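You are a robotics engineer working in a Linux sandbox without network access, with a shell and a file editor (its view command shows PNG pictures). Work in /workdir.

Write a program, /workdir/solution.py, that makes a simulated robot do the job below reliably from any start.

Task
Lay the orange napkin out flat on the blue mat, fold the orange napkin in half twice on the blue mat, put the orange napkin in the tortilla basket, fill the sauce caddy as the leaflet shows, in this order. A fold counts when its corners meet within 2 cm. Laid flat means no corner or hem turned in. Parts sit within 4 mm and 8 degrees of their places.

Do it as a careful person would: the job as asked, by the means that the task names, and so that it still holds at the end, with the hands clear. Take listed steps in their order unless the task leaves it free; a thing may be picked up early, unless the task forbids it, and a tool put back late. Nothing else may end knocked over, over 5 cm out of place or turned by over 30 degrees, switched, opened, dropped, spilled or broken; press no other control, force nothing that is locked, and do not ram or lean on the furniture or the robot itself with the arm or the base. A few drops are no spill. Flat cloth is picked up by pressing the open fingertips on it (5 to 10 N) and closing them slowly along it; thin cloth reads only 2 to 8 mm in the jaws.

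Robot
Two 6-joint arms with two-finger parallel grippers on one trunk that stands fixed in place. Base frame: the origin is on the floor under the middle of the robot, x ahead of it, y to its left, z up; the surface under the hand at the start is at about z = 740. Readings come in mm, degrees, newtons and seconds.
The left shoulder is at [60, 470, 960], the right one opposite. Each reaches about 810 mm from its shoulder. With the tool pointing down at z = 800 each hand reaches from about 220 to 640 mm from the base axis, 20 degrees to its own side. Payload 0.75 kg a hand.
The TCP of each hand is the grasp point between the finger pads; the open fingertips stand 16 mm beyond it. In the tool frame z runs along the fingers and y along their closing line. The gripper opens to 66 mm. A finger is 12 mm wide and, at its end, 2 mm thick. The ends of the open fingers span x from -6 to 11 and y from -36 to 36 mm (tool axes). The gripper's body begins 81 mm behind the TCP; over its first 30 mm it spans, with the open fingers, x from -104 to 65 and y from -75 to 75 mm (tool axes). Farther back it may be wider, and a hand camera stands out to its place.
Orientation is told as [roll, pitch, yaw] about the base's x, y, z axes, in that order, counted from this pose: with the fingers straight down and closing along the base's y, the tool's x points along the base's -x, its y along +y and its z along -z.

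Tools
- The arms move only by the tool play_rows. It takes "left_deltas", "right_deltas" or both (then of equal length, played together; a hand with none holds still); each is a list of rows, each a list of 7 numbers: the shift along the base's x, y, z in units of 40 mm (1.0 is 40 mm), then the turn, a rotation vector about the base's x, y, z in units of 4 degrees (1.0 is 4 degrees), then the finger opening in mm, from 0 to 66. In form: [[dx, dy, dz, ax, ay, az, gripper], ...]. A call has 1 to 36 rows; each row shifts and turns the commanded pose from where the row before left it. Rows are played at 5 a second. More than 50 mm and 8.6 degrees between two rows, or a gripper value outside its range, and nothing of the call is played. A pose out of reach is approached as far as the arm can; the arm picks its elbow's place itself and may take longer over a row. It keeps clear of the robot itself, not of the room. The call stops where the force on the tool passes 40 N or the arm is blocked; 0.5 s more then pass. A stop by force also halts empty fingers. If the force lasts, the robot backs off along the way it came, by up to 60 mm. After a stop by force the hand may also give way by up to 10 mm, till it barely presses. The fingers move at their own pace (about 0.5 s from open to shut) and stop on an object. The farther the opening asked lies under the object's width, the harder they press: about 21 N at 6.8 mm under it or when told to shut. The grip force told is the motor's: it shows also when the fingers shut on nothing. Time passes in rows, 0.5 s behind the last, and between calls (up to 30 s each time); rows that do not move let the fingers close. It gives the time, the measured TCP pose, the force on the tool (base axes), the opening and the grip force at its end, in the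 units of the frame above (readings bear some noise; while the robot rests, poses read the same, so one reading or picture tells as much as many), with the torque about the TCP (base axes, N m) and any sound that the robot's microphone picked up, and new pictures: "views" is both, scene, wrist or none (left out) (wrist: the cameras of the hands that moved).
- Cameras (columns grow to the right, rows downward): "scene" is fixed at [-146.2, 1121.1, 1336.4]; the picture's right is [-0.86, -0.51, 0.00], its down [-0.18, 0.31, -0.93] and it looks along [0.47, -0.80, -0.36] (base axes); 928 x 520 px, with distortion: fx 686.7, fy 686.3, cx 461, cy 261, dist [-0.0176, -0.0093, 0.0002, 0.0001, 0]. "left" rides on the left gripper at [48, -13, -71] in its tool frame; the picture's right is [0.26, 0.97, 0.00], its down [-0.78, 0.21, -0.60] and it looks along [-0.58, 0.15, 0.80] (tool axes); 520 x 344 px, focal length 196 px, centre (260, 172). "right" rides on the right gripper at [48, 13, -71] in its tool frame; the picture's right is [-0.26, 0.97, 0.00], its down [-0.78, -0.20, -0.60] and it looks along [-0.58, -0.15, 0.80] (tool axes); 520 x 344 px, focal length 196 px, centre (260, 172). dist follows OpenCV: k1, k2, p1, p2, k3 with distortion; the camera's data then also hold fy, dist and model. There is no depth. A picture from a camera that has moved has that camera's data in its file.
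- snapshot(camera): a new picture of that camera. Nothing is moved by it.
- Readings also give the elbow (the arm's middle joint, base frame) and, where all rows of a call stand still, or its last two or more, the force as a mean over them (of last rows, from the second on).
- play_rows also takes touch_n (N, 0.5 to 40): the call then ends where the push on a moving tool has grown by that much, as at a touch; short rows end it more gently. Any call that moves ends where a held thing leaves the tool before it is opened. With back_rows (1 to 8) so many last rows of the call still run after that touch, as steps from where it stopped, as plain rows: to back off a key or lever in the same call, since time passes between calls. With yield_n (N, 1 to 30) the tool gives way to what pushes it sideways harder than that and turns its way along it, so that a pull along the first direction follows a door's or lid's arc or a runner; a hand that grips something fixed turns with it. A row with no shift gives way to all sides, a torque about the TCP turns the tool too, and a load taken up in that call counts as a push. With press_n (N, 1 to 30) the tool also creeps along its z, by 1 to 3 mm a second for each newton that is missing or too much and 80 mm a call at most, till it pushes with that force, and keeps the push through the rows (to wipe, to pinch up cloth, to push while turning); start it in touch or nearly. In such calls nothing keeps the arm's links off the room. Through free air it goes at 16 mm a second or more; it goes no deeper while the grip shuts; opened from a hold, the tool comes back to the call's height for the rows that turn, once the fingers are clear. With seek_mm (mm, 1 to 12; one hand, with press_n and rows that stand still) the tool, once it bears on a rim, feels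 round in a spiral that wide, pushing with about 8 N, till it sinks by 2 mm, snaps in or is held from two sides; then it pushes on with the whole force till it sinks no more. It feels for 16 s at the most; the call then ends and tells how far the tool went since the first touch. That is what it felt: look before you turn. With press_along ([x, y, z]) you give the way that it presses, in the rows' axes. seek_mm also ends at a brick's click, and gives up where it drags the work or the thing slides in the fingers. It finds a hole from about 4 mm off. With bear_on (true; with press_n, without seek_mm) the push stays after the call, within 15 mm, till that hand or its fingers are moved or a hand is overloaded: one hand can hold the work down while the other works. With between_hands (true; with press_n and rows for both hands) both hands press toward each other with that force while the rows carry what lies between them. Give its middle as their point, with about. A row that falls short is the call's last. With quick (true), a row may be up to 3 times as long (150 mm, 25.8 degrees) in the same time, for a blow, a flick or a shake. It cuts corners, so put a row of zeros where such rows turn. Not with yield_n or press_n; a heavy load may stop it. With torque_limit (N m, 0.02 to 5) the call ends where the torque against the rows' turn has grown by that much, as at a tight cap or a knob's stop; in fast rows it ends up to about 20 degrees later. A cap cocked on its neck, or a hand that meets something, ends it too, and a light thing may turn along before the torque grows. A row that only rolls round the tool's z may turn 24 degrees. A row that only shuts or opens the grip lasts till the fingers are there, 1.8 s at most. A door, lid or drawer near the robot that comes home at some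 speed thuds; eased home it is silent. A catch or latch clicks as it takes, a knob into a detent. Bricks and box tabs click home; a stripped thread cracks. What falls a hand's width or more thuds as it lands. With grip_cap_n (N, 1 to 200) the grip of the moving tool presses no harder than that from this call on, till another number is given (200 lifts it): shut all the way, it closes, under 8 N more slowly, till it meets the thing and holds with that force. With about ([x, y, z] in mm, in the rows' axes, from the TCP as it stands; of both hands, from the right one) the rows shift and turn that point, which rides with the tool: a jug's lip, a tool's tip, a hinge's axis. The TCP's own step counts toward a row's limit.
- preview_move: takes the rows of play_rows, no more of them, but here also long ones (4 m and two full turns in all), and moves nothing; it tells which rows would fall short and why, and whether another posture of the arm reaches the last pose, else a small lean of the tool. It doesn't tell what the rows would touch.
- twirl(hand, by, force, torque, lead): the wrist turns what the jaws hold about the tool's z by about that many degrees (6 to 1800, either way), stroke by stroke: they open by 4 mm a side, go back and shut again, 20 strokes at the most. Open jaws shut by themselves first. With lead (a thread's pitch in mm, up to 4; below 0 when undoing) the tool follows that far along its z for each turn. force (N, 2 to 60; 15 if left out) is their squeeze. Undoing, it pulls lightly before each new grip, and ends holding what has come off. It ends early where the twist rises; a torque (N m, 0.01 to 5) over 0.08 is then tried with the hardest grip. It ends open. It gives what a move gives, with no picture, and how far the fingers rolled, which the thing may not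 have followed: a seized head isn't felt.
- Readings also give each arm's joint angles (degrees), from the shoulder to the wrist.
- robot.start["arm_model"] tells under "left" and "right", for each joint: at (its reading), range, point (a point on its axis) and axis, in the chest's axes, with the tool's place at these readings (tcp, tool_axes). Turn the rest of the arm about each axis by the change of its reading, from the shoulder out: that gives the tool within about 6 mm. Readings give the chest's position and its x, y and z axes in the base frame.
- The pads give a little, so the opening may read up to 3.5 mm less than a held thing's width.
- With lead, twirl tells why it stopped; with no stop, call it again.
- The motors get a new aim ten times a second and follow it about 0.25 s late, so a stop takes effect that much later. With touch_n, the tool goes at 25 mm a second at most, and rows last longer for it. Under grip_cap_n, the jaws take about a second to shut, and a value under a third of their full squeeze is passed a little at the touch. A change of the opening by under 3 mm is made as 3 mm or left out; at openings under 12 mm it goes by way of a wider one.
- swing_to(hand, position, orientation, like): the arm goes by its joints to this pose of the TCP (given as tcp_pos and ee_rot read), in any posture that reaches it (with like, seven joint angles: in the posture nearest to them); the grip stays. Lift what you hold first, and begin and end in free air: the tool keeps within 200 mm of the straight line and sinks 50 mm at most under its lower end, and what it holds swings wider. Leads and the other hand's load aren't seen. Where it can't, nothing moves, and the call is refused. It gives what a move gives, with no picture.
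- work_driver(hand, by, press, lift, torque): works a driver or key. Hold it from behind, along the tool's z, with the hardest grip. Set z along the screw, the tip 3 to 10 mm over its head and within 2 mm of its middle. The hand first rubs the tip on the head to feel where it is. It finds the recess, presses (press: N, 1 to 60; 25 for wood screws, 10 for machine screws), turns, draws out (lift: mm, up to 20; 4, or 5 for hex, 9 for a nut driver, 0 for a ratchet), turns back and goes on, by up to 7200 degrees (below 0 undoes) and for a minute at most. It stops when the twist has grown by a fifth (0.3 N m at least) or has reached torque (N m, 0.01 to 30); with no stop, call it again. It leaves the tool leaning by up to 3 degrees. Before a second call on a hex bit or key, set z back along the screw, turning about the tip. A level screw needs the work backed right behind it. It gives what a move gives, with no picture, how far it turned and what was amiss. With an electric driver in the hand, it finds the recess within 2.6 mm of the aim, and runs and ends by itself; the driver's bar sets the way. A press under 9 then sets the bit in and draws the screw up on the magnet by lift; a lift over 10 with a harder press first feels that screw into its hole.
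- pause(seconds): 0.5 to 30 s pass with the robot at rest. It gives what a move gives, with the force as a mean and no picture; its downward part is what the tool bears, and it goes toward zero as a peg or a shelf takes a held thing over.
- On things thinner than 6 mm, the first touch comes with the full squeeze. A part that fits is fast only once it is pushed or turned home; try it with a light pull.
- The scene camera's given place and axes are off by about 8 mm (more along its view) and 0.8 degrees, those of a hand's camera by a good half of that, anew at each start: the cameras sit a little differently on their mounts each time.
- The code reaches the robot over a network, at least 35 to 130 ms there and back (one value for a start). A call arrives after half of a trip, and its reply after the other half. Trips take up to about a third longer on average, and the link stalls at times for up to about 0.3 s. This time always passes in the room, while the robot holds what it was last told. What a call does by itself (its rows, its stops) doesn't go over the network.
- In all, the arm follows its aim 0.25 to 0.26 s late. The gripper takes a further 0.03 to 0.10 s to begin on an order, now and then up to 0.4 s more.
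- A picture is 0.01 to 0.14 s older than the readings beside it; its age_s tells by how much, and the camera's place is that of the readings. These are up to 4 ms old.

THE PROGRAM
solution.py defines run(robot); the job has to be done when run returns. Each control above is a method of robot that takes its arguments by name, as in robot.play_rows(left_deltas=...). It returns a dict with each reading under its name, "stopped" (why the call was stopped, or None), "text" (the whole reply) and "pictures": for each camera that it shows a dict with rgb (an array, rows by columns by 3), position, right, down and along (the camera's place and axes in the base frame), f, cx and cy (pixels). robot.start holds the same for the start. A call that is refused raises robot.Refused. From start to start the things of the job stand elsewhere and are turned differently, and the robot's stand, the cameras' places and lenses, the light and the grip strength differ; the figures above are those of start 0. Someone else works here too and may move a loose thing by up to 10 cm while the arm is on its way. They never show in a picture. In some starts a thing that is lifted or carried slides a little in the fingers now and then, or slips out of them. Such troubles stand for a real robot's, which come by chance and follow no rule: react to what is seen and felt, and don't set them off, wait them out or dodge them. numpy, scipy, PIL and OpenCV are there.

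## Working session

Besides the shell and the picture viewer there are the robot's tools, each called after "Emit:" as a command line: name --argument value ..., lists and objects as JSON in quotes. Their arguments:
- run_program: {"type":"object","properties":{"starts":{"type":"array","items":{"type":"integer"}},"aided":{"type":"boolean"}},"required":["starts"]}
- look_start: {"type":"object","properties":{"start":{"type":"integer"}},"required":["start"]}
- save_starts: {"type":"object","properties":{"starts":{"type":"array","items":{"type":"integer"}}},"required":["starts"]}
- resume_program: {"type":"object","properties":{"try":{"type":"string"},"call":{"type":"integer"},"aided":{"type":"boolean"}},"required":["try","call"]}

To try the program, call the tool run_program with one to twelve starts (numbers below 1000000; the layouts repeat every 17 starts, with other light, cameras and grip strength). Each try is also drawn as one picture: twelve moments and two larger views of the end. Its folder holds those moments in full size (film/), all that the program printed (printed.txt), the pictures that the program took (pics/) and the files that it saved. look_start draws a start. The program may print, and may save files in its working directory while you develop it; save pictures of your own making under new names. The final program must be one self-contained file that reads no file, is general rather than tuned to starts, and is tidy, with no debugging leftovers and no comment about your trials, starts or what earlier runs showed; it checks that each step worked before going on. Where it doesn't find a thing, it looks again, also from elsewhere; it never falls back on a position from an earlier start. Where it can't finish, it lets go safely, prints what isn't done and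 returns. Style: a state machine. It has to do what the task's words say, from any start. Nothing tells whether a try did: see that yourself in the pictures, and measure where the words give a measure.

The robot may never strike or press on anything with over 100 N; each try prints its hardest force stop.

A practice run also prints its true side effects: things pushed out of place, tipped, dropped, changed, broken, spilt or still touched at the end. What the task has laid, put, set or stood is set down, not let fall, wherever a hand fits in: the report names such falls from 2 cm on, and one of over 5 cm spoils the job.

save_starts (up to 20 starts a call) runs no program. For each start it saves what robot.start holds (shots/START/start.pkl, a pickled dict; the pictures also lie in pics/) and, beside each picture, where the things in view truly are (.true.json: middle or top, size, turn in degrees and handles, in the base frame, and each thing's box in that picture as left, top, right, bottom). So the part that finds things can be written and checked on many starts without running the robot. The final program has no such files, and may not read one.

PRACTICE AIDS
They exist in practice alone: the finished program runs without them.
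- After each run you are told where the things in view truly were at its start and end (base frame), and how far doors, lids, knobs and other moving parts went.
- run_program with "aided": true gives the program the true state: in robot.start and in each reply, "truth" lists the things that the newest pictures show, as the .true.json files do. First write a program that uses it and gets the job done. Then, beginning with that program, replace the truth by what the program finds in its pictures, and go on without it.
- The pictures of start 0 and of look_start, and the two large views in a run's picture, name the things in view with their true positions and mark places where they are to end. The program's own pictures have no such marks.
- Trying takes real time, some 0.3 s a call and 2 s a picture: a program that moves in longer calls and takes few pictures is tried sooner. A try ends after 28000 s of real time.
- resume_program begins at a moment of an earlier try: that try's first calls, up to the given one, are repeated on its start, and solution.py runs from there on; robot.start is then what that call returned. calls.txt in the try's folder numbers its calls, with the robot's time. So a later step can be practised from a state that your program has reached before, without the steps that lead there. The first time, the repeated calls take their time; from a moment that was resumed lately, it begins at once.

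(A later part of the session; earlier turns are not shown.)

```bash
cd /workdir && cat src/g_napkin.py
```

```text
# ---------------------------------------------------------------- spreading the napkin

class Spreader:
    """Lays the napkin out by lifting it at two tips, again and again, until these are two corners."""

    def __init__(self, hands):
        self.hands, self.rig, self.room = hands, hands.rig, hands.room
        x, y = self.room.mat[:2]
        self.home = np.array([max(x - 30, 415), min(y + 36, -18)])    # the middle of the spread napkin
        self.shuns = []     # points where taking hold led nowhere
        self.let_go = []    # points where the fingers last left the napkin
        self.shares = []    # how much of it showed before each lift by two tips, since the last by one
        self.stalls = 0     # how many of these lifts in a row gained nothing
        self.ironed = np.inf    # how blunt the corners were before they were swept, since the last lift

    def improve(self, sheet):
        """Sweep out the corners, or lift the napkin and lay it down once more; false if it is out of reach."""
        if self.iron_corners(sheet):
            return True
        self.ironed, share = np.inf, sheet.area / SIZE ** 2
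        self.stalls = self.stalls + 1 if share < min(0.6, max(self.shares, default=0) + 0.05) else 0
        self.shuns += self.let_go * bool(self.stalls)
        self.shares.append(share)
        stuck = (self.stalls >= 3 or len(self.shares) >= 18 or len(self.shuns) >= 7
                 or share < 0.2 or is_folded(sheet, 1))
        if self.lies_on_mat(sheet) and not stuck and self.spread(sheet):
            return True
        self.shares = []
        return self.draw_out(sheet)

    def lies_on_mat(self, sheet):
        return mat_distance(sheet.middle, self.room.mat) < 20

    def slack(self):
        """A small flaw that keeps coming back is let be."""
        return min(sum(share > 0.9 for share in self.shares) / 2, 5)

    def curled(self, sheet):
        """For each corner, whether it is curled up or turned in."""
        return sheet.blunt() > 7 + 1.5 * self.slack()

    def is_flat(self, sheet):
        """Whether it lies flat on the mat, within reach of the hands."""
        return (sheet.is_square(self.slack()) and not self.curled(sheet).any()
                and abs(bearing(sheet.axes[0])) < 18 and np.abs(sheet.middle - self.home).max() < 45
                and mat_distance(sheet.corners, self.room.mat).max() < 5)

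    def iron_corners(self, sheet):
        """Each hand sweeps outward over the bluntest corner on its side; false if that would not help."""
        if not (sheet.is_square(self.slack() + 3) and sheet.blunt().max() < 24
                and sheet.blunt().sum() < self.ironed - 3.5):
            return False
        self.ironed, grabs = sheet.blunt().sum(), {}
        for side, numbers in zip(HANDS, ([0, 3], [1, 2])):
            number = numbers[sheet.blunt()[numbers].argmax()]
            if self.curled(sheet)[number]:
                inward = unit(sheet.middle - sheet.corners[number])
                grabs[side] = Grab(sheet.corners[number] + 3 * inward, inward, 0, bearing(inward) + 90, 70)
        stances, ends = grabs and self.hands.plan(grabs), {side: grab.point for side, grab in grabs.items()}
        for grab in grabs.values():
            grab.point = grab.point + 45 * grab.inward
        if not self.hands.poise(grabs, stances):
            return False
        self.hands.touch({side: grab.point for side, grab in grabs.items()})
        self.hands.iron(ends)
        return True

    def merit(self, sheet, tip):
        """How well worth taking a tip is.

        What trailed farthest behind the hands is mostly a corner, and a corner that stays curled needs a pull.
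        """
        point, share = sheet.outline[tip], sheet.area / SIZE ** 2
        behind = norm(sheet.outline - np.mean(self.let_go or [sheet.middle], 0))
        trailed = bool(self.let_go) and share < 0.6 and behind[tip] > max(
            behind.max() - 15, (280 - 40 * len(self.let_go)) * (share > 0.2))
        stubborn = share > 0.9 and self.slack() >= 2 and (norm(sheet.corners[self.curled(sheet)] - point) < 45).any()
        shunned = sum(norm(point - other) < 45 for other in self.shuns[-4:])
        return max(sheet.cornerness(tip), 0.9 * trailed, 1.6 * stubborn) - 0.6 * shunned

    def take(self, grabs, stances):
        """Pinch the napkin; lets go again unless every hand holds cloth."""
        self.let_go = []
        if self.hands.hover(grabs, stances) and self.hands.pinch(grabs, stances):
            self.shuns.clear()
            return True
        note('untaken')  # dev
        self.shuns += [grab.point for side, grab in grabs.items() if not self.hands.grips(side)]
        self.hands.release(45)
        return False

    def draw_out(self, sheet, depth=26.0):
        """Lift the napkin by one tip and draw it out across the mat; false if no tip is in reach."""
        order = sorted(sheet.tips, key=lambda tip: -norm(sheet.outline[tip] - sheet.middle)
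                       - 100 * self.merit(sheet, tip))
        spots = [sheet.inside(tip, depth) for tip in order] + [(sheet.middle, along(0))]
        for point, inward in spots:
            for side in HANDS[::1 if point[1] > self.room.mat[1] - 20 else -1]:
                grabs = {side: Grab(point, inward, 46, strict=45)}
                stances = self.hands.plan(grabs)
                if stances:
                    note('one', side=side, xy=point)  # dev
                    if self.take(grabs, stances):
                        self.hands.carry([({side: at(self.rig.tip(side), 900)}, 45)])
                        self.trail(side)
                    return True
        return False

    def trail(self, side):
        """Let the napkin hang from one hand, then trail it onto the mat."""
        hands, sign = self.hands, self.rig.arms[side].sign
        hands.headings[side] = -45 * sign
        first, last = self.room.mat[:2] + [-170, -90 * sign], self.room.mat[:2] + [125, 140 * sign]
        if hands.carry([({side: at(self.room.mat[:2] + [0, 150 * sign], 1170)}, 45)]):
            hands.carry([({side: at(first + share * (last - first), z)}, 42)
                         for share, z in ((0, 1170), (0.15, 1090), (0.6, 900), (1, MAT_Z + 14))])
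            self.let_go = [last]
        hands.release()

    def pairs(self, sheet):
        """Pairs of tips, those first that are most like two corners with a hem between them."""
        ranked = []
        for pair in itertools.combinations(sheet.tips, 2):
            span = sheet.outline[pair[0]] - sheet.outline[pair[1]]
            length, hem = norm(span), sheet.hem_between(*pair)
            if length > 150:
                score = hem + 0.4 * min(length, SIZE) - 1.5 * max(length - SIZE - 10, 0)
                score += 30 * abs(span[1]) / length - 80 * (length < 250 and sheet.area > 0.58 * SIZE ** 2)
                score += sum(100 * self.merit(sheet, tip) for tip in pair)
                ranked.append((-score, pair, hem))
        return [entry[1:] for entry in sorted(ranked)[:8]]

    def grabs_for(self, sheet, pair, hem, by_edge):
        """Ways to take two tips, one in each hand: (grabs, turn that squares them, penalty)."""
        for tips in (pair, pair[::-1]):
            left, right = sheet.outline[list(tips)]
            leftward = unit(left - right)
            swing = wrap(90 - bearing(leftward))
            if abs(swing) > 112:
                continue
            if not by_edge:
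                yield {side: Grab(*sheet.inside(tip, 25), 46) for side, tip in zip(HANDS, tips)}, swing, 4.0
            if (hem > 0.6 * norm(left - right) and (hem > 240 or min(sheet.bend[list(tips)]) > 45)
                    and not is_folded(sheet, 2)):
                inward = across(leftward) * np.sign(across(leftward) @ (sheet.middle - left))
                edges = [sheet.outline[norm(sheet.outline - point + 8 * inward).argmin()]
                         for point in (left - 12 * leftward, right + 12 * leftward)]
                # A finger that came down beside the mat would catch on its edge.
                if mat_distance(edges - 12 * inward, self.room.mat).max() < -6:
                    yield {side: EdgeGrab(edge, inward, 13) for side, edge in zip(HANDS, edges)}, swing, 0.0

    def spread(self, sheet):
        """Take two tips, let the napkin hang taut between them and lay it out; false if none will do."""
        # Only a grip on the very edge leaves no lasting tuck, so it comes first once the corners lie free.
        for by_edge, (pair, hem) in itertools.product((sheet.area > 0.6 * SIZE ** 2, False), self.pairs(sheet)):
            options = []
            for grabs, swing, penalty in self.grabs_for(sheet, pair, hem, by_edge):
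                stances = self.hands.plan(grabs)
                if stances:
                    cost = sum(stance[0] for stance in stances.values()) + (swing / 70) ** 2 + penalty
                    options.append((cost, grabs, stances, swing))
            if options:
                _, grabs, stances, swing = min(options, key=lambda option: option[0])
                note('two', a=grabs['left'].point, b=grabs['right'].point, hem=hem, psi=swing, edge=isinstance(grabs['left'], EdgeGrab), way=1)  # dev
                if self.take(grabs, stances):
                    self.lay_out(swing, 135 if isinstance(grabs["left"], EdgeGrab) else 131)
                return True
        return False

    def lay_out(self, swing, widest):
        """Hang the napkin squarely in front of the table and trail it onto the mat.

        The table's edge wipes its foot, so that no corner turns under.
        """
        rig, hands = self.rig, self.hands
        tips = hands.tips()
        half = min(norm(tips["left"] - tips["right"]) / 2, widest) - 8

        def both(x, z):
            return {side: at(self.home + [x, arm.sign * half], z) for side, arm in rig.arms.items()}

        held = hands.carry([({side: at(tip, 860) for side, tip in tips.items()}, 45)])
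        for side in HANDS:
            hands.headings[side] += swing
        if held and hands.carry([(both(-85, 1110), 45)]):
            half = self.draw_taut(widest) - 2
            note('taut', span=2 * half + 4)  # dev
            if self.shares[-1] < 0.45:
                hands.shake()
            end = SIZE / 2 - 10
            if hands.holding() and hands.carry(
                    [(both(end - back, z), pace) for back, z, pace in (
                        (392, 1110, 45), (385, 1003, 30), (255, 990, 26), (190, 930, 36), (40, 790, 40),
                        (0, MAT_Z + 18, 20))]):
                self.let_go = [tip[:2] + [15, 0] for tip in hands.tips().values()]
                hands.slip_off(along(0), dip=11)
                return
        self.after_slip()

    def draw_taut(self, widest):
        """The hands part until they feel the pull; gives half their distance."""
        rig = self.rig
        rig.move({side: pose(rig.tip(side) + [0, 3 * arm.sign, 0], pace=4) for side, arm in rig.arms.items()})
        rest = widest - norm(rig.tip("left") - rig.tip("right")) / 2
        if rest > 2:
            steps = int(np.ceil(rest / 5))
            rig.play({side: [[0, arm.sign * rest / steps / 40, 0, 0, 0, 0, 0]] * steps
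                      for side, arm in rig.arms.items()}, touch_n=4)
        return norm(rig.tip("left") - rig.tip("right")) / 2

    def after_slip(self):
        """Bring down what is still held."""
        hands = self.hands
        note('slip', why=self.rig.stopped)  # dev
        hands.forget_empty()
        if len(hands.headings) == 1 and hands.tips().popitem()[1][2] > MAT_Z + 110:
            self.trail(*hands.headings)
        elif hands.headings:
            hands.carry([({side: at(tip, MAT_Z + 16) for side, tip in hands.tips().items()}, 30)])
            hands.release()


# ---------------------------------------------------------------- folding the napkin and putting it away

HALF = 147.0    # from the hems to the crease of a true fold
STRIP = 15.0    # so much of the lower hem is laid bare for the fingers to push it up
ASKEW = 57.0    # the bearing along which the second fold is laid down: there both arms reach farthest
# The way of a held crease: how far short of its goal, how high, what share of the lean, and the pace.
TRAIL = (218, 168, 0, 22), (218, 149, 0, 12), (140, 120, 0.5, 16), (68, 62, 0.9, 22), (12, 18, 1, 14)


class Folder:
    """Folds the napkin by lifting its midline and trailing it down again; draws it into the basket."""

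    def __init__(self, hands, flat):
        self.hands, self.rig, self.margins = hands, hands.rig, flat.margins()
        x = max(hands.room.mat[0] - 25, 460)
        self.spines = np.array([[x, -34], [x, 8]])    # where the middles of the two creases are laid
        self.misses = 0                               # how often the second fold has failed

    def middle_stripe(self, first, second):
        """How far the middle stripe lies from the midline between two hems, towards the second."""
        return (self.margins[first] - self.margins[second]) / 2

    def hang_and_lay(self, stances, spine, onward, stretch, lean=0.0):
        """Lift the held midline until the halves hang, and trail them onward so that it ends at `spine`.

        The hems touch down sliding, so that no corner turns under. The left hand ends leaning onward
        by `lean`, so that the outer layers lose less length in the bend.
        """
        tips, line, ways = self.hands.tips(), across(onward), {}
        half = (norm(tips["left"] - tips["right"]) + stretch) / 2
        swing = turn([0, 0, wrap(bearing(line) - bearing(tips["left"] - tips["right"]))])
        for side, tip in tips.items():
            ways[side] = [pose(at(tip, MAT_Z + 168), pace=22)]
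            for back, height, share, pace in TRAIL:
                axes = turn(at(line, 0) * lean * share * (side == "left")) @ swing @ stances[side][2]
                point = spine - back * onward + self.rig.arms[side].sign * half * line
                ways[side].append(pose(at(point, MAT_Z + height), axes, pace=pace))
        return self.lay_down(ways, onward)

    def lay_down(self, ways, onward):
        """Carry the held edge to the ends of these ways and let go; false if it got lost."""
        if self.rig.move(ways) and self.hands.holding():
            self.hands.slip_off(onward)
            return True
        note('lost', why=self.rig.stopped)  # dev
        self.hands.set_down()
        return False

    def fold_once(self, flat):
        """The near half ends on top of the far half."""
        (away, rightward), corners = flat.axes, flat.corners
        stripe = self.middle_stripe("near", "far") * away
        grabs = {side: LineGrab(corners[ends].mean(0), sign * rightward, 11, 43, stripe)
                 for side, ends, sign in (("left", [0, 3], 1), ("right", [1, 2], -1))}
        stances = self.hands.plan(grabs)
        if not (stances and self.hover(grabs, stances) and self.hands.pinch(grabs, stances)):
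            self.hands.unpinch(grabs)
            return False
        return self.hang_and_lay(stances, self.spines[0], along(0), 3)

    def fold_twice(self, halved):
        """The right half ends on top of the left.

        A pinch takes the top layer alone. So the bare lower hem is first pushed up into a ridge,
        the top layer is drawn back over it, and the left hand takes the two by their faces.
        """
        hands, (away, rightward) = self.hands, halved.axes
        middle, heading = halved.edge_near(halved.corners[:2].mean(0), away), bearing(away)
        stripe = self.middle_stripe("left", "right") * rightward
        hem = LineGrab(middle, away, 11.5, 37, stripe)
        crease = LineGrab(halved.edge_near(middle + HALF * away, -away), -away, 8, 38, stripe)
        tilt = min(range(0, 20, 2), key=lambda tilt: max(
            self.rig.arms["right"].overreach(tool(heading, tilt), at(crease.point, MAT_Z)), 0))
        stances = {"left": (0, heading, tool(heading, 27 + tilt)), "right": (0, heading, tool(heading, tilt))}
        if not (self.slide_top(halved, STRIP) and self.hover({"left": hem}, stances)):
            return False
        foot = hands.gather("left", hem, stances["left"], hem.opening - 15)
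        grabs = {"left": Grab(foot[:2], away, 24), "right": crease}
        if not (self.slide_top(halved, 1) and self.hover(grabs, stances)
                and hands.take_ridge("left", foot, stances["left"], 2 - 0.3 * self.misses)
                and hands.pinch({"right": crease}, stances) and self.both_layers_rise(hem)):
            hands.unpinch(grabs)
            return False
        return self.hang_and_lay(stances, self.spines[1], along(ASKEW), -3, OPT['lean'])

    def hover(self, grabs, stances):
        """Bring the open fingers over their points and aim them anew from there; true if they got there."""
        if not self.hands.hover(grabs, stances):
            return False
        for side, grab in grabs.items():
            if isinstance(grab, LineGrab):
                grab.aim(self.hands.close_up(side, MAT_Z + 3))
        return True

    def both_layers_rise(self, grab):
        """Lift a little more and see whether the mat has come bare where the hem lay."""
        self.rig.move({side: pose(at(tip, MAT_Z + 34), pace=10) for side, tip in self.hands.tips().items()}, rest=1)
        view = self.rig.view("left")
        pixels = view.project([at(grab.point + (depth - grab.inset) * grab.inward + aside * across(grab.inward), MAT_Z + 1)
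                               for depth in (3, 5, 7, 9) for aside in (-4, 0, 4)])
        bare = np.mean(sample(view.rgb[..., 2], pixels) > sample(view.rgb[..., 0], pixels))
        note('mid2', bare=100 * bare, w=self.rig.arms['left'].width, inset=float(grab.inset), strip=0)  # dev
        return bare >= 0.5 and self.hands.holding()

    def slide_top(self, halved, strip):
        """Draw the top layer square, with so wide a strip of the lower hem left bare; true once it lies so."""
        hands, (away, rightward), corners = self.hands, halved.axes, halved.corners
        hems = {side: halved.edge_near(corners[:2].mean(0) + aside * rightward, away)
                for side, aside in zip(HANDS, (-92, 92))}
        grabs = {side: Grab(hem + 48 * away, away, 0, strict=20) for side, hem in hems.items()}
        goals = hands.poise(grabs, hands.plan(grabs))
        for attempt in range(5 if goals else 0):
            views = {side: hands.close_up(side, MAT_Z + 2.5) for side in HANDS}
            strips = np.array([views[side].bare_strip(hems[side], away, self.margins["near"]) for side in HANDS])
            flanks = np.array([max(views[side].bare_strip(corner + 45 * away, way * rightward, self.margins[side]), 0)
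                               for side, corner, way in zip(HANDS, corners, (1, -1))])
            note('strips', mm=np.r_[strips, flanks], _hems=hems, _away=away, P=REC.state())  # dev
            if flanks.sum() > 15 + 10 * (abs(strips[0] - strips[1]) > 10):
                return False    # a side is turned in
            shifts, aside = strip - strips, flanks[1] - flanks[0]
            if np.abs(shifts).max() < 3.6 + attempt / 3 and abs(aside) < 5 + attempt:
                return strip < STRIP or self.lower_corners_lie_flat(halved, views, hems)
            # The top layer is pulled, never pushed, so that it does not ruffle.
            hands.touch({side: hems[side] + (96 if shift > 0 else 42) * away for side, shift in zip(HANDS, shifts)})
            hands.nudge(goals, {side: shift * away + (0.8 * aside - arm.sign) * rightward
                                for (side, arm), shift in zip(self.rig.arms.items(), shifts)})
        return False

    @staticmethod
    def lower_corners_lie_flat(halved, views, hems):
        """Whether the bare lower hem runs straight on to its corners."""
        away, rightward = halved.axes
        sags = []
        for side, corner, way in zip(HANDS, halved.corners, (1, -1)):
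            hem = views[side].edge_near(hems[side], away)
            flank = views[side].edge_near(corner + 30 * away, way * rightward)
            near_corner = hem + ((flank - hem) @ rightward + 16 * way) * rightward + 6 * away
            sags.append((views[side].edge_near(near_corner, away, 3) - hem) @ away)
        note('sags', mm=np.array(sags))  # dev
        return max(sags) < 9.5

    def is_neat(self, folded, top, slack):
        """Whether four quarters lie squarely on one another, by their outline and the stripes on `top`."""
        if not (is_folded(folded, 1) and np.abs(folded.sides() - HALF - 2).max() < 7 + slack):
            return False
        (away, rightward), corner = folded.axes, folded.corners[1]
        strips = [top.bare_strip(corner - 45 * rightward, away, self.margins["near"]),
                  top.bare_strip(corner + 45 * away, -rightward, self.margins["right"])]
        note('neat', strips=np.array(strips))  # dev
        return norm(np.array(strips)) < 13.5 + slack

    def put_away(self, folded, basket):
        """Take the napkin by its spine and trail it over the rim into the basket."""
        hands, inward = self.hands, folded.axes[1]
        spine = folded.edge_near(folded.corners[[0, 3]].mean(0), inward)
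        grabs = {"left": StackGrab(spine, inward, 18.5, self.rig.arms["left"])}
        stances = hands.plan(grabs)
        if not (stances and hands.hover(grabs, stances) and hands.pinch(grabs, stances)):
            hands.release()
            return False
        self.rig.picture('left'); note('taken', _c=REC.corners() if REC.truth else None)  # dev
        start, ahead = self.rig.tip("left")[:2], along(90 + basket[2])
        end = basket[:2] + 40 * ahead
        guides = np.array([start, start - 110 * inward, end - 170 * ahead, end])
        tail, way = start + 90 * inward, []
        for u in np.linspace(0, 1, 15)[1:]:
            point = np.dot([(1 - u) ** 3, 3 * u * (1 - u) ** 2, 3 * u * u * (1 - u), u ** 3], guides)
            pull = unit(point - tail)
            tail = point - 90 * pull
            height = np.interp(norm(end - point), [0, 25, 115, 200, 300], [20, 32, 65, 65, 24])
            heading = stances["left"][1] + wrap(bearing(pull) - bearing(-inward))
            way.append(pose(at(point, MAT_Z + height), tool(heading), pace=22))
        return self.lay_down({"left": way}, ahead)


def is_folded(sheet, quarters):
    """Whether the outline is about that of so many quarters of the napkin, side by side."""
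    sides = np.tile([quarters * HALF, HALF], 2)
    return 0.85 < sheet.area / (quarters * HALF ** 2) < 1.3 and np.abs(sheet.sides() - sides - 3).max() < 24


def lies_in(sheet, basket):
    return np.abs((sheet.outline - basket[:2]) @ turn2(basket[2])).max() < BASKET_HALF - 4
```

```bash
cd /workdir && cat src/m_job.py && cat src/f_cloth.py
```

```text
# ---------------------------------------------------------------- the job

STEPS = ("lay the napkin out flat", "fold the napkin in half twice", "put the napkin in the basket",
         "fill the sauce caddy")
# Spots to look at for the napkin and the basket, and other places from which to look for the rest.
SPOTS = np.array([(630, 300), (370, 340), (520, 450), (680, 100), (290, 150), (450, -350)], float)
SHIFTS = [(0, 0, 0), (30, 45, -15), (-20, -50, 10)]


class Job:
    """A state machine: each state does one step or one check, and gives the next state."""

    # How often each state may be entered.
    LIMITS = {"calibrate": 3, "look_around": 3, "spread": 80, "fold_once": 12, "check_halved": 36,
              "fold_twice": 30, "check_folded": 16, "put_away": 8, "check_basket": 12,
              "take_stock": 14, "stand_up": 6, "fill": 20, "check_caddy": 1}

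    def __init__(self, robot):
        self.robot, self.rig = robot, Rig(robot)
        self.hands = self.spreader = self.folder = self.filler = None
        self.napkin = self.basket = None    # as they were last seen
        self.views = []                     # in which the napkin was last seen on the mat
        self.done = 0                       # how many of the STEPS
        self.visits = dict.fromkeys(self.LIMITS, 0)
        self.repeats = 0                    # how often the state has followed on itself

    def run(self):
        state = self.calibrate
        state = OPT.pop('from', state)  # dev
        try:
            while state:
                state = enter(self, state)  # dev
                name = state.__name__
                self.visits[name] += 1
                if self.visits[name] > self.LIMITS[name]:
                    raise Trouble(f"too many tries at '{name.replace('_', ' ')}'")
                following = state()
                self.repeats = self.repeats + 1 if following == state else 0
                state = following
        except (Trouble, self.robot.Refused) as trouble:
            self.give_up(trouble)

    def give_up(self, trouble):
        """Set down what is held, lift the hands and tell what is left."""
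        try:
            if self.hands:
                self.hands.set_down()
                self.filler.put_back()
                self.hands.withdraw()
        except self.robot.Refused as refusal:
            print(f"The hands could not be withdrawn: {refusal}")
        print(f"Stopped: {trouble}. Not done: {'; '.join(STEPS[self.done:])}.")
        if self.done == 3:
            print(f"Not in the caddy: {', '.join(self.filler.waiting) or 'unknown'}.")

    # ------------------------------------------------------------ finding things

    def viewpoint(self, name):
        """Another shift of the hand for each visit of a state."""
        return SHIFTS[(self.visits[name] - 1) % len(SHIFTS)]

    def on_mat(self):
        self.views = self.hands.survey()
        self.napkin = Sheet(self.views, self.hands.room.mat, self.hands.room.mat)
        note('look', st=self.st, area=self.napkin.area / 900, **(dict(sides=self.napkin.sides(), blunt=self.napkin.blunt(), hem=self.napkin.hemmed()) if self.napkin.area > 15000 else {}))  # dev
        return self.napkin

    def find_napkin(self):
        """The napkin, on the mat or anywhere round it."""
        napkin = self.on_mat()
        if napkin.area and self.spreader.lies_on_mat(napkin):
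            return napkin
        for spot in [napkin.middle, *SPOTS] if napkin.area else SPOTS:
            for _ in range(2):
                napkin = Sheet([self.hands.look_at(spot)], self.hands.room.mat, spot, 220, MAT_Z + 8)
                note('heap', area=napkin.area / 900)  # dev
                if not napkin.area or norm(napkin.middle - spot) < 70:
                    break
                spot = napkin.middle
            if napkin.area:
                return napkin
        raise Trouble("the napkin is not to be seen")

    def find_basket(self):
        """Look for the basket from more and more places; true once it is found."""
        views = []
        for spot in [SPOTS[1] if self.basket is None else self.basket[:2], *SPOTS[:5]]:
            views.append(self.hands.look_at(spot))
            basket = find_basket(views)
            if basket is not None:
                self.basket = basket
                self.hands.room.posts["basket"] = basket_posts(basket)
                note('basket', at=basket)  # dev
                return True
        return False

    # ------------------------------------------------------------ the states

    def calibrate(self):
        mat = survey(self.rig, lift=25 * self.repeats)
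        if mat is None:
            return self.calibrate
        self.hands = Hands(self.rig, Room(self.rig.arms, mat))
        self.spreader, self.filler = Spreader(self.hands), Filler(self.hands)
        note('cal', mat=mat, _arms={h: a.errors for h, a in self.rig.arms.items()})  # dev
        return self.look_around

    def look_around(self):
        """Learn what stands round the mat, so as to keep clear of it."""
        if not self.filler.take_stock(SHIFTS[self.repeats]) and self.repeats < 2:
            return self.look_around
        if not self.find_basket():
            raise Trouble("the basket is not to be seen")
        return self.spread

    def spread(self):
        self.done = 0
        napkin = self.find_napkin()
        if self.spreader.is_flat(napkin):
            self.done, self.folder = 1, Folder(self.hands, napkin)
            return self.fold_once
        if not self.spreader.improve(napkin):
            raise Trouble("the napkin is out of reach")
        return self.spread

    def fold_once(self):
        return self.check_halved if self.folder.fold_once(self.napkin) else self.spread

    def check_halved(self):
        return self.fold_twice if is_folded(self.on_mat(), 2) else self.spread

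    def fold_twice(self):
        if self.folder.fold_twice(self.napkin):
            return self.check_folded
        self.folder.misses += 1
        return self.check_halved if self.folder.misses < 3 else self.spread

    def check_folded(self):
        napkin = self.on_mat()
        if not self.folder.is_neat(napkin, CloseUp(self.views[-1], MAT_Z + 8), self.visits["check_folded"] / 2):
            return self.spread
        self.done = 2
        return self.put_away

    def put_away(self):
        if not self.find_basket():
            raise Trouble("the basket is not to be seen")
        return self.check_basket if self.folder.put_away(self.napkin, self.basket) else self.check_folded

    def check_basket(self):
        """The napkin must lie in the basket with its corners still together."""
        view = self.hands.look_at(self.basket[:2], back=0)
        basket = find_basket([view])
        self.basket = self.basket if basket is None else basket
        self.hands.room.posts["basket"] = basket_posts(self.basket)
        note('basket', at=basket)  # dev
        napkin = Sheet([view], self.hands.room.mat, self.basket, 180, BASKET_FLOOR + 6)
        note('inbasket', area=napkin.area / 900, **(dict(sides=napkin.sides(), off=np.abs((napkin.outline - self.basket[:2]) @ turn2(self.basket[2])).max()) if napkin.area else {}))  # dev
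        slack = 3 + self.visits["check_basket"]
        if not (self.folder.is_neat(napkin, CloseUp(view, BASKET_FLOOR + 8), slack) and lies_in(napkin, self.basket)):
            return self.spread
        self.done = 3
        return self.take_stock

    def take_stock(self):
        self.rig.move({"left": self.hands.parked("left")})
        found = self.filler.take_stock(self.viewpoint("take_stock"))
        if not self.filler.waiting:
            return self.check_caddy
        return self.fill if found else self.stand_up

    def stand_up(self):
        """What does not stand on the table may have fallen over."""
        self.filler.stand_up(self.viewpoint("stand_up"))
        return self.take_stock

    def fill(self):
        if not self.filler.set_next():
            return self.take_stock
        return self.fill if self.filler.waiting else self.check_caddy

    def check_caddy(self):
        if not self.filler.all_stand(SHIFTS):
            raise Trouble("not every thing is seen standing in the caddy")
        self.done = 4
        self.hands.withdraw()
        print("Done: the napkin lies folded in the basket and the caddy is filled.")
        return None


def run(robot):
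    Job(robot).run()


# ---------------------------------------------------------------- handling cloth

CREEP = 1.5    # a hand slides about so far outward as it starts to press
PRESS = 7.0    # of the fingertips on the cloth, in newtons
DOWN = [0, 0, -1]


class Grab:
    """Where and how a hand pinches cloth; `inward` leads from there into the cloth."""

    def __init__(self, point, inward, opening, heading=None, strict=35.0):
        self.point, self.inward, self.opening, self.strict = np.asarray(point), inward, opening, strict
        self.heading = bearing(inward) if heading is None else heading
        self.roll, self.tilt = np.zeros(3), 0

    def vary(self, cloth):
        """Change the grab after it has missed; `cloth` is a close view of the place."""
        self.point, self.opening = self.point + 3 * self.inward, min(self.opening + 6, OPEN)

    def closing(self):
        """Rows that come to bear and then close the fingers, in an unbroken motion."""
        shares = np.r_[[1] * 6, np.linspace(1, 0, 7), 0, 0]
        return stirred(np.c_[np.zeros((len(shares), 6)), self.opening * shares])


class EdgeGrab(Grab):
    """One finger, rolled lower, bears beside the cloth and pushes its edge up against the other.

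    The hand stands `depth` inside the edge.
    """

    def __init__(self, edge, inward, depth, roll=2.5, tilt=20):
        super().__init__(edge + depth * inward, inward, 2 * depth + 20, bearing(inward) + 90, 8.0)
        self.depth, self.tilt, self.roll = depth, tilt, roll * at(-across(inward), 0)

    def vary(self, cloth):
        p0 = self.point  # dev
        self.point = cloth.edge_near(self.point - self.depth * self.inward, self.inward, 5) + self.depth * self.inward
        note('revary', deep=(self.point - p0) @ self.inward)  # dev


class StackGrab(EdgeGrab):
    """For several layers: the inner finger stays where it starts, so that it does not drag the top one."""

    def __init__(self, edge, inward, depth, arm):
        super().__init__(edge, inward, depth, roll=5, tilt=0)
        self.opening += 2
        # The friction of the outer finger holds the soft arm back, mostly round its shoulder.
        round_shoulder = across(along(arm.outward(edge)))
        self.lead = 16 * np.sign(round_shoulder @ inward) * round_shoulder - 3 * along(arm.outward(edge))

    def closing(self):
        rows = np.vstack([super().closing()[:2], super().closing()])
        rows[6:8, :2] += self.lead / 2 / 40
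        rows[8:14, :2] += self.inward * self.opening / 12 / 40
        return rows


class LineGrab(Grab):
    """The fingers close on a line that runs inward from the edge; `stripe` leads from it to a pale stripe."""

    def __init__(self, edge, inward, inset, opening, stripe):
        super().__init__(edge + inset * inward, inward, opening, strict=6.0)
        self.inset, self.stripe = inset, stripe

    def aim(self, cloth):
        """Put the point right by a close view of the cloth."""
        inward, beside = self.inward, across(self.inward)
        p0 = self.point  # dev
        self.point = self.point + beside * cloth.stripe_near(self.point + self.stripe, beside, np.outer([4, 36], inward))
        self.point = cloth.edge_near(self.point - self.inset * inward, inward) + self.inset * inward
        note('aim', s='%.0f' % bearing(inward), off=(self.point - p0) @ beside, deep=(self.point - p0) @ inward, z=cloth.z, _p=self.point, _in=inward, _inset=self.inset, _stripe=self.stripe)  # dev

    def vary(self, cloth):
        self.inset += 2
        self.aim(cloth)


def stirred(rows):
    """These rows with a tremor too small to matter, so that each takes its time and no more."""
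    rows = np.array(rows, float)
    rows[:, 0] += 0.004 * (-1) ** np.arange(len(rows))
    return rows


class Hands:
    """Pinching, carrying and laying down cloth with one hand or both."""

    def __init__(self, rig, room):
        self.rig, self.room = rig, room
        self.headings = {}    # of the hands that hold cloth

    def tips(self):
        return {side: self.rig.tip(side) for side in self.headings}

    def survey(self):
        """Both hands rise over the mat; gives their views."""
        x, y = self.room.mat[:2]
        return self.tidied(self.rig.look({
            side: [self.raised(side), pose([x - 85, y + 30 + 150 * arm.sign, 1035], tool(-100 * arm.sign, 5), OPEN)]
            for side, arm in self.rig.arms.items()}))

    def tidied(self, views):
        """These views without the other things that have warm colours."""
        self.room.blank_out(views, ["caddy", *CRUETS])
        return views

    def look_at(self, spot, back=150.0):
        """The view of the nearer hand from so far short of a spot on the table."""
        side = "left" if spot[1] > self.room.mat[1] else "right"
        arm, ways = self.rig.arms[side], {s: self.parked(s) for s in HANDS}
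        heading, back = arm.outward(spot), min(back, norm(spot - arm.shoulder[:2]) - 270)
        tilt = bearing([330, back + 48]) - 18
        ways[side][1] = pose(at(spot - back * along(heading), 985), tool(heading, tilt), OPEN)
        self.rig.travel(ways, rest=2)
        return self.tidied([self.rig.view(side)])[0]

    def close_up(self, side, z=None):
        """What a hand sees of cloth at that height, or else at that of its own fingertips."""
        axes, tip = self.rig.arms[side].pose()
        return CloseUp(self.rig.view(side), z or tip[2] - 5.2 * abs(axes[2, 0]))

    def raised(self, side, z=890.0):
        """A waypoint straight over the hand."""
        tip = self.rig.tip(side)
        return pose() if tip[2] > z - 15 else pose(at(tip, z))

    def parked(self, side):
        """The way of an idle hand to where it hinders nothing."""
        sign = self.rig.arms[side].sign
        return [self.raised(side), pose([340, 330 * sign, 1010], tool(-65 * sign, 5), OPEN)]

    def withdraw(self):
        self.rig.travel({side: self.parked(side) for side in HANDS})

    def approach(self, goals, grips):
        """Bring hands over their (tip, axes) goals, an idle one out of the way; true if they got there."""
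        ways = {side: self.parked(side) for side in HANDS}
        for side, (tip, axes) in goals.items():
            ways[side] = [self.raised(side), pose(at(tip, 885), axes, grips[side]),
                          pose(tip + 45 * UP, axes), pose(tip + 18 * UP, pace=20)]
            # Hands that end one behind the other take their places and turn before they close in.
            if len(goals) == 2 and goals["left"][0][1] - goals["right"][0][1] < 90:
                ways[side].insert(1, pose(at(tip + [0, 85 * self.rig.arms[side].sign, 0], 885), axes, grips[side]))
        return self.rig.travel(ways) and all(norm(self.rig.tip(side) - tip - 18 * UP) < 25
                                             for side, (tip, _) in goals.items())

    def plan(self, grabs):
        """Stances for {hand: Grab}, or None if there are none."""
        return self.room.together({side: self.room.stances(side, grab) for side, grab in grabs.items()})

    def landing(self, side, grab):
        """Where to aim the fingertips so that they come to bear on the grab's point."""
        return at(grab.point - CREEP * along(self.rig.arms[side].outward(grab.point)), MAT_Z)

    def hover(self, grabs, stances):
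        """Bring the open fingers just over their points; true if they got there."""
        return self.approach({side: (self.landing(side, grab), stances[side][2]) for side, grab in grabs.items()},
                             {side: grab.opening for side, grab in grabs.items()})

    def land(self, grabs, stances):
        """Lower the open fingers to the cloth; for a line, try until they are seen to bear on it."""
        rig, aims = self.rig, {side: self.landing(side, grab) for side, grab in grabs.items()}
        for tries_left in (3, 2, 1, 0):
            rig.move({side: pose(aim + 5 * UP, stances[side][2], grabs[side].opening, 7) for side, aim in aims.items()})
            if not all(isinstance(grab, LineGrab) for grab in grabs.values()):
                return
            rig.settle({side: (aim + 5 * UP, stances[side][2]) for side, aim in aims.items()}, within=1.8)
            if not tries_left:
                return
            rig.play({side: stirred([[0] * 6 + [grabs[side].opening]] * 5) for side in aims},
                     press_n=PRESS - 2, press_along=DOWN)
            for side in list(aims):
                grab = grabs[side]
                grab.aim(self.close_up(side))
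                miss = grab.point - rig.tip(side)[:2]
                note('landed', s=side[0], miss=np.array([miss @ across(grab.inward), miss @ grab.inward]))  # dev
                aims[side] = self.landing(side, grab)
                # A hand may rise beside the right one only if that rises too.
                if (abs(miss @ across(grab.inward)) < 2.6 and abs(miss @ grab.inward) < max(0.3 * grab.inset, 1.8)
                        and (side == "left" or "left" not in aims)):
                    del aims[side]
            if not aims:
                return
            rig.move({side: [pose(rig.tip(side) + 9 * UP, pace=9), pose(aim + 16 * UP, pace=9)]
                      for side, aim in aims.items()})

    def pinch(self, grabs, stances):
        """From just above, pinch the cloth and lift it a little; a hand that gets none tries again."""
        rig, empty = self.rig, dict(grabs)
        for attempt in range(3):
            if attempt:
                rig.move({side: [pose(self.landing(side, grab) + 20 * UP, stances[side][2], grab.opening), pose()]
                          for side, grab in empty.items()})
                for side, grab in empty.items():
                    grab.vary(self.close_up(side, MAT_Z + 2))
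            self.land(empty, stances)
            self.squeeze(empty)
            w0 = {s: rig.arms[s].width for s in empty}; t0 = {s: rig.arms[s].pose() for s in empty}  # dev
            if isinstance([*empty.values()][0], (LineGrab, EdgeGrab)): [rig.picture(s) for s in empty]; note('tuck', _points={s: (g.point, g.inward) for s, g in empty.items()})  # dev
            rig.move({side: [pose(rig.tip(side) + 14 * UP, pace=7), pose()] for side in empty})
            pinched(rig, grabs, empty, attempt, w0, t0)  # dev
            empty = {side: grab for side, grab in empty.items() if not self.grips(side)}
            if not empty:
                break
        self.headings.update({side: stances[side][1] for side in grabs})
        return not empty

    def squeeze(self, grabs):
        """Press the open fingertips on the cloth and close them slowly, until they bite."""
        rig = self.rig
        rig.play({side: grab.closing() for side, grab in grabs.items()}, press_n=PRESS, press_along=DOWN)
        OPT['first'] = {s: (rig.arms[s].width, rig.reply[s + "_finger_force"], bool(rig.stopped)) for s in grabs}  # dev
        for force in (PRESS - 1, 3):
            if all(rig.arms[side].width < 9 and rig.reply[side + "_finger_force"] > 14 for side in grabs):
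                break
            rig.play(dict.fromkeys(grabs, stirred(np.zeros((3, 7)))), press_n=force, press_along=DOWN)

    def gather(self, side, grab, stance, rest):
        """Push the cloth up into a ridge, `rest` wide at its foot, and leave it standing; gives its place."""
        rig = self.rig
        self.land({side: grab}, {side: stance})
        openings = np.r_[[grab.opening] * 3, np.linspace(grab.opening, rest, 5), rest, rest]
        rig.play({side: stirred([[0] * 6 + [opening] for opening in openings])}, press_n=PRESS, press_along=DOWN)
        foot = rig.tip(side)
        rig.move({side: pose(foot + 25 * UP, pace=9)})
        rig.picture(side); note('ridge', w=rig.arms[side].width, off=foot[:2] - grab.point)  # dev
        return foot

    def take_ridge(self, side, foot, stance, least):
        """From just above, take a standing ridge by its faces; true if the hand holds cloth that thick."""
        rig, tip = self.rig, foot + 1.5 * UP
        rig.move({side: pose(tip, stance[2], pace=6)})
        rig.settle({side: (tip, stance[2])}, within=1.5)
        rig.move({side: [pose(grip=opening) for opening in (19, 14, 8, 0, 0, 0, 0)]})
        rig.picture(side); note('took', w=rig.arms[side].width, off=rig.tip(side) - tip)  # dev
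        self.headings[side] = stance[1]
        return self.grips(side) and rig.arms[side].width > least

    def unpinch(self, grabs):
        """Undo a pinch: press the fingers down again and open them along the cloth."""
        rig, grabs = self.rig, {side: grabs[side] for side in self.headings}
        if not grabs:
            return
        rig.move({side: pose(at(grab.point, MAT_Z + 6), pace=8) for side, grab in grabs.items()})
        rig.play({side: stirred([[0] * 6 + [opening] for opening in (0, 0, 0, 0, 12, 18, 24, 30, 30)])
                  for side in grabs}, press_n=3, press_along=DOWN)
        rig.move({side: pose(rig.tip(side) + 45 * UP, pace=12) for side in grabs})
        self.headings = {}

    def grips(self, side):
        return 0.4 < self.rig.arms[side].width < 15

    def holding(self):
        return all(map(self.grips, self.headings))

    def forget_empty(self):
        """Hands that have lost the cloth move out of the way."""
        for side in list(self.headings):
            if not self.grips(side):
                del self.headings[side]
                self.rig.move({side: self.parked(side)})

    def carry(self, path, **options):
        """Take the held cloth through ({hand: point}, pace) waypoints; true if it is still held."""
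        ways = {side: [] for side in self.headings}
        for tips, pace in path:
            axes = self.room.carrying(tips, self.headings)
            for side in ways:
                ways[side].append(pose(tips[side], axes[side], pace=pace))
        return self.rig.move(ways, **options) and self.holding()

    def shake(self):
        """Jerk the held cloth up and down, so that its folds fall open."""
        rows = [[0, 0, step, 0, 0, 0, 0] for step in (0.75, -1.5, 1.5, -1.5, 0.75, 0, 0)]
        self.rig.play(dict.fromkeys(self.headings, rows), quick=True)

    def release(self, opening=50.0):
        """Open where the hands are, then draw them up."""
        if self.headings:
            self.rig.move({side: [pose(grip=opening), pose(), pose(), pose(), pose(tip + 45 * UP, pace=15)]
                           for side, tip in self.tips().items()})
        self.headings = {}

    def slip_off(self, onward, dip=0.0):
        """Loosen the fingers and draw them on, so much lower, so that the held edge falls that way."""
        step = at(onward, 0)
        self.rig.move({side: [pose(grip=14), pose(tip - dip * UP, pace=7), pose(tip + 14 * step - dip * UP, pace=7),
                              pose(tip + 26 * step - dip * UP, grip=20, pace=7),
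                              pose(tip + 28 * step + 50 * UP, grip=40, pace=16)]
                       for side, tip in self.tips().items()})
        self.headings = {}

    def set_down(self):
        """Lower what is held and let go of it."""
        if self.headings:
            self.rig.move({side: pose(at(tip, MAT_Z + 16), pace=20) for side, tip in self.tips().items()})
            self.release()

    def poise(self, grabs, stances):
        """Bring shut fingers just over these points; gives each hand's (tip, axes) there, or None."""
        goals = {side: (at(grabs[side].point, MAT_Z + 4), stance[2]) for side, stance in (stances or {}).items()}
        if goals and self.approach(goals, dict.fromkeys(grabs, 0)):
            self.rig.move(dict.fromkeys(grabs, pose()))
            return goals
        return None

    def touch(self, spots):
        """From their poise, the fingers come to bear lightly on these spots."""
        self.rig.move({side: [pose(at(spot, MAT_Z + 22), pace=20), pose(at(spot, MAT_Z + 10), pace=7)]
                       for side, spot in spots.items()})
        self.rig.play(dict.fromkeys(spots, stirred(np.zeros((5, 7)))), press_n=2.5, press_along=DOWN)

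    def nudge(self, goals, shifts):
        """The fingers that touch the top layer draw it along, and come back to their poise."""
        rig = self.rig
        ends = {side: rig.tip(side)[:2] + shift for side, shift in shifts.items()}
        for _ in range(4):
            rests = {side: end - rig.tip(side)[:2] for side, end in ends.items()}
            if max(map(norm, rests.values())) < 1.5:
                break
            rig.play({side: [[*rest / 160, 0, 0, 0, 0, 0]] * 4 for side, rest in rests.items()},
                     press_n=2.5, press_along=DOWN)
        rig.move({side: [pose(rig.tip(side) + 22 * UP, pace=11), pose(tip + 20 * UP, axes, pace=16)]
                  for side, (tip, axes) in goals.items()}, rest=1)
        note('nudged', **{s[0]: np.round(shifts[s]).tolist() for s in shifts})  # dev

    def iron(self, ends):
        """The fingers that touch the cloth come just clear of it, sweep to these places and press there."""
        rig = self.rig
        heights = {side: rig.tip(side)[2] + 2 for side in ends}
        rig.move({side: pose(at(rig.tip(side), heights[side]), pace=4) for side in ends})
        rig.move({side: pose(at(end, heights[side]), pace=8) for side, end in ends.items()})
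        note('skim', **{s[0]: rig.tip(s) - at(ends[s], heights[s]) for s in ends})  # dev
        rig.play(dict.fromkeys(ends, stirred(np.zeros((5, 7)))), press_n=4, press_along=DOWN)
```

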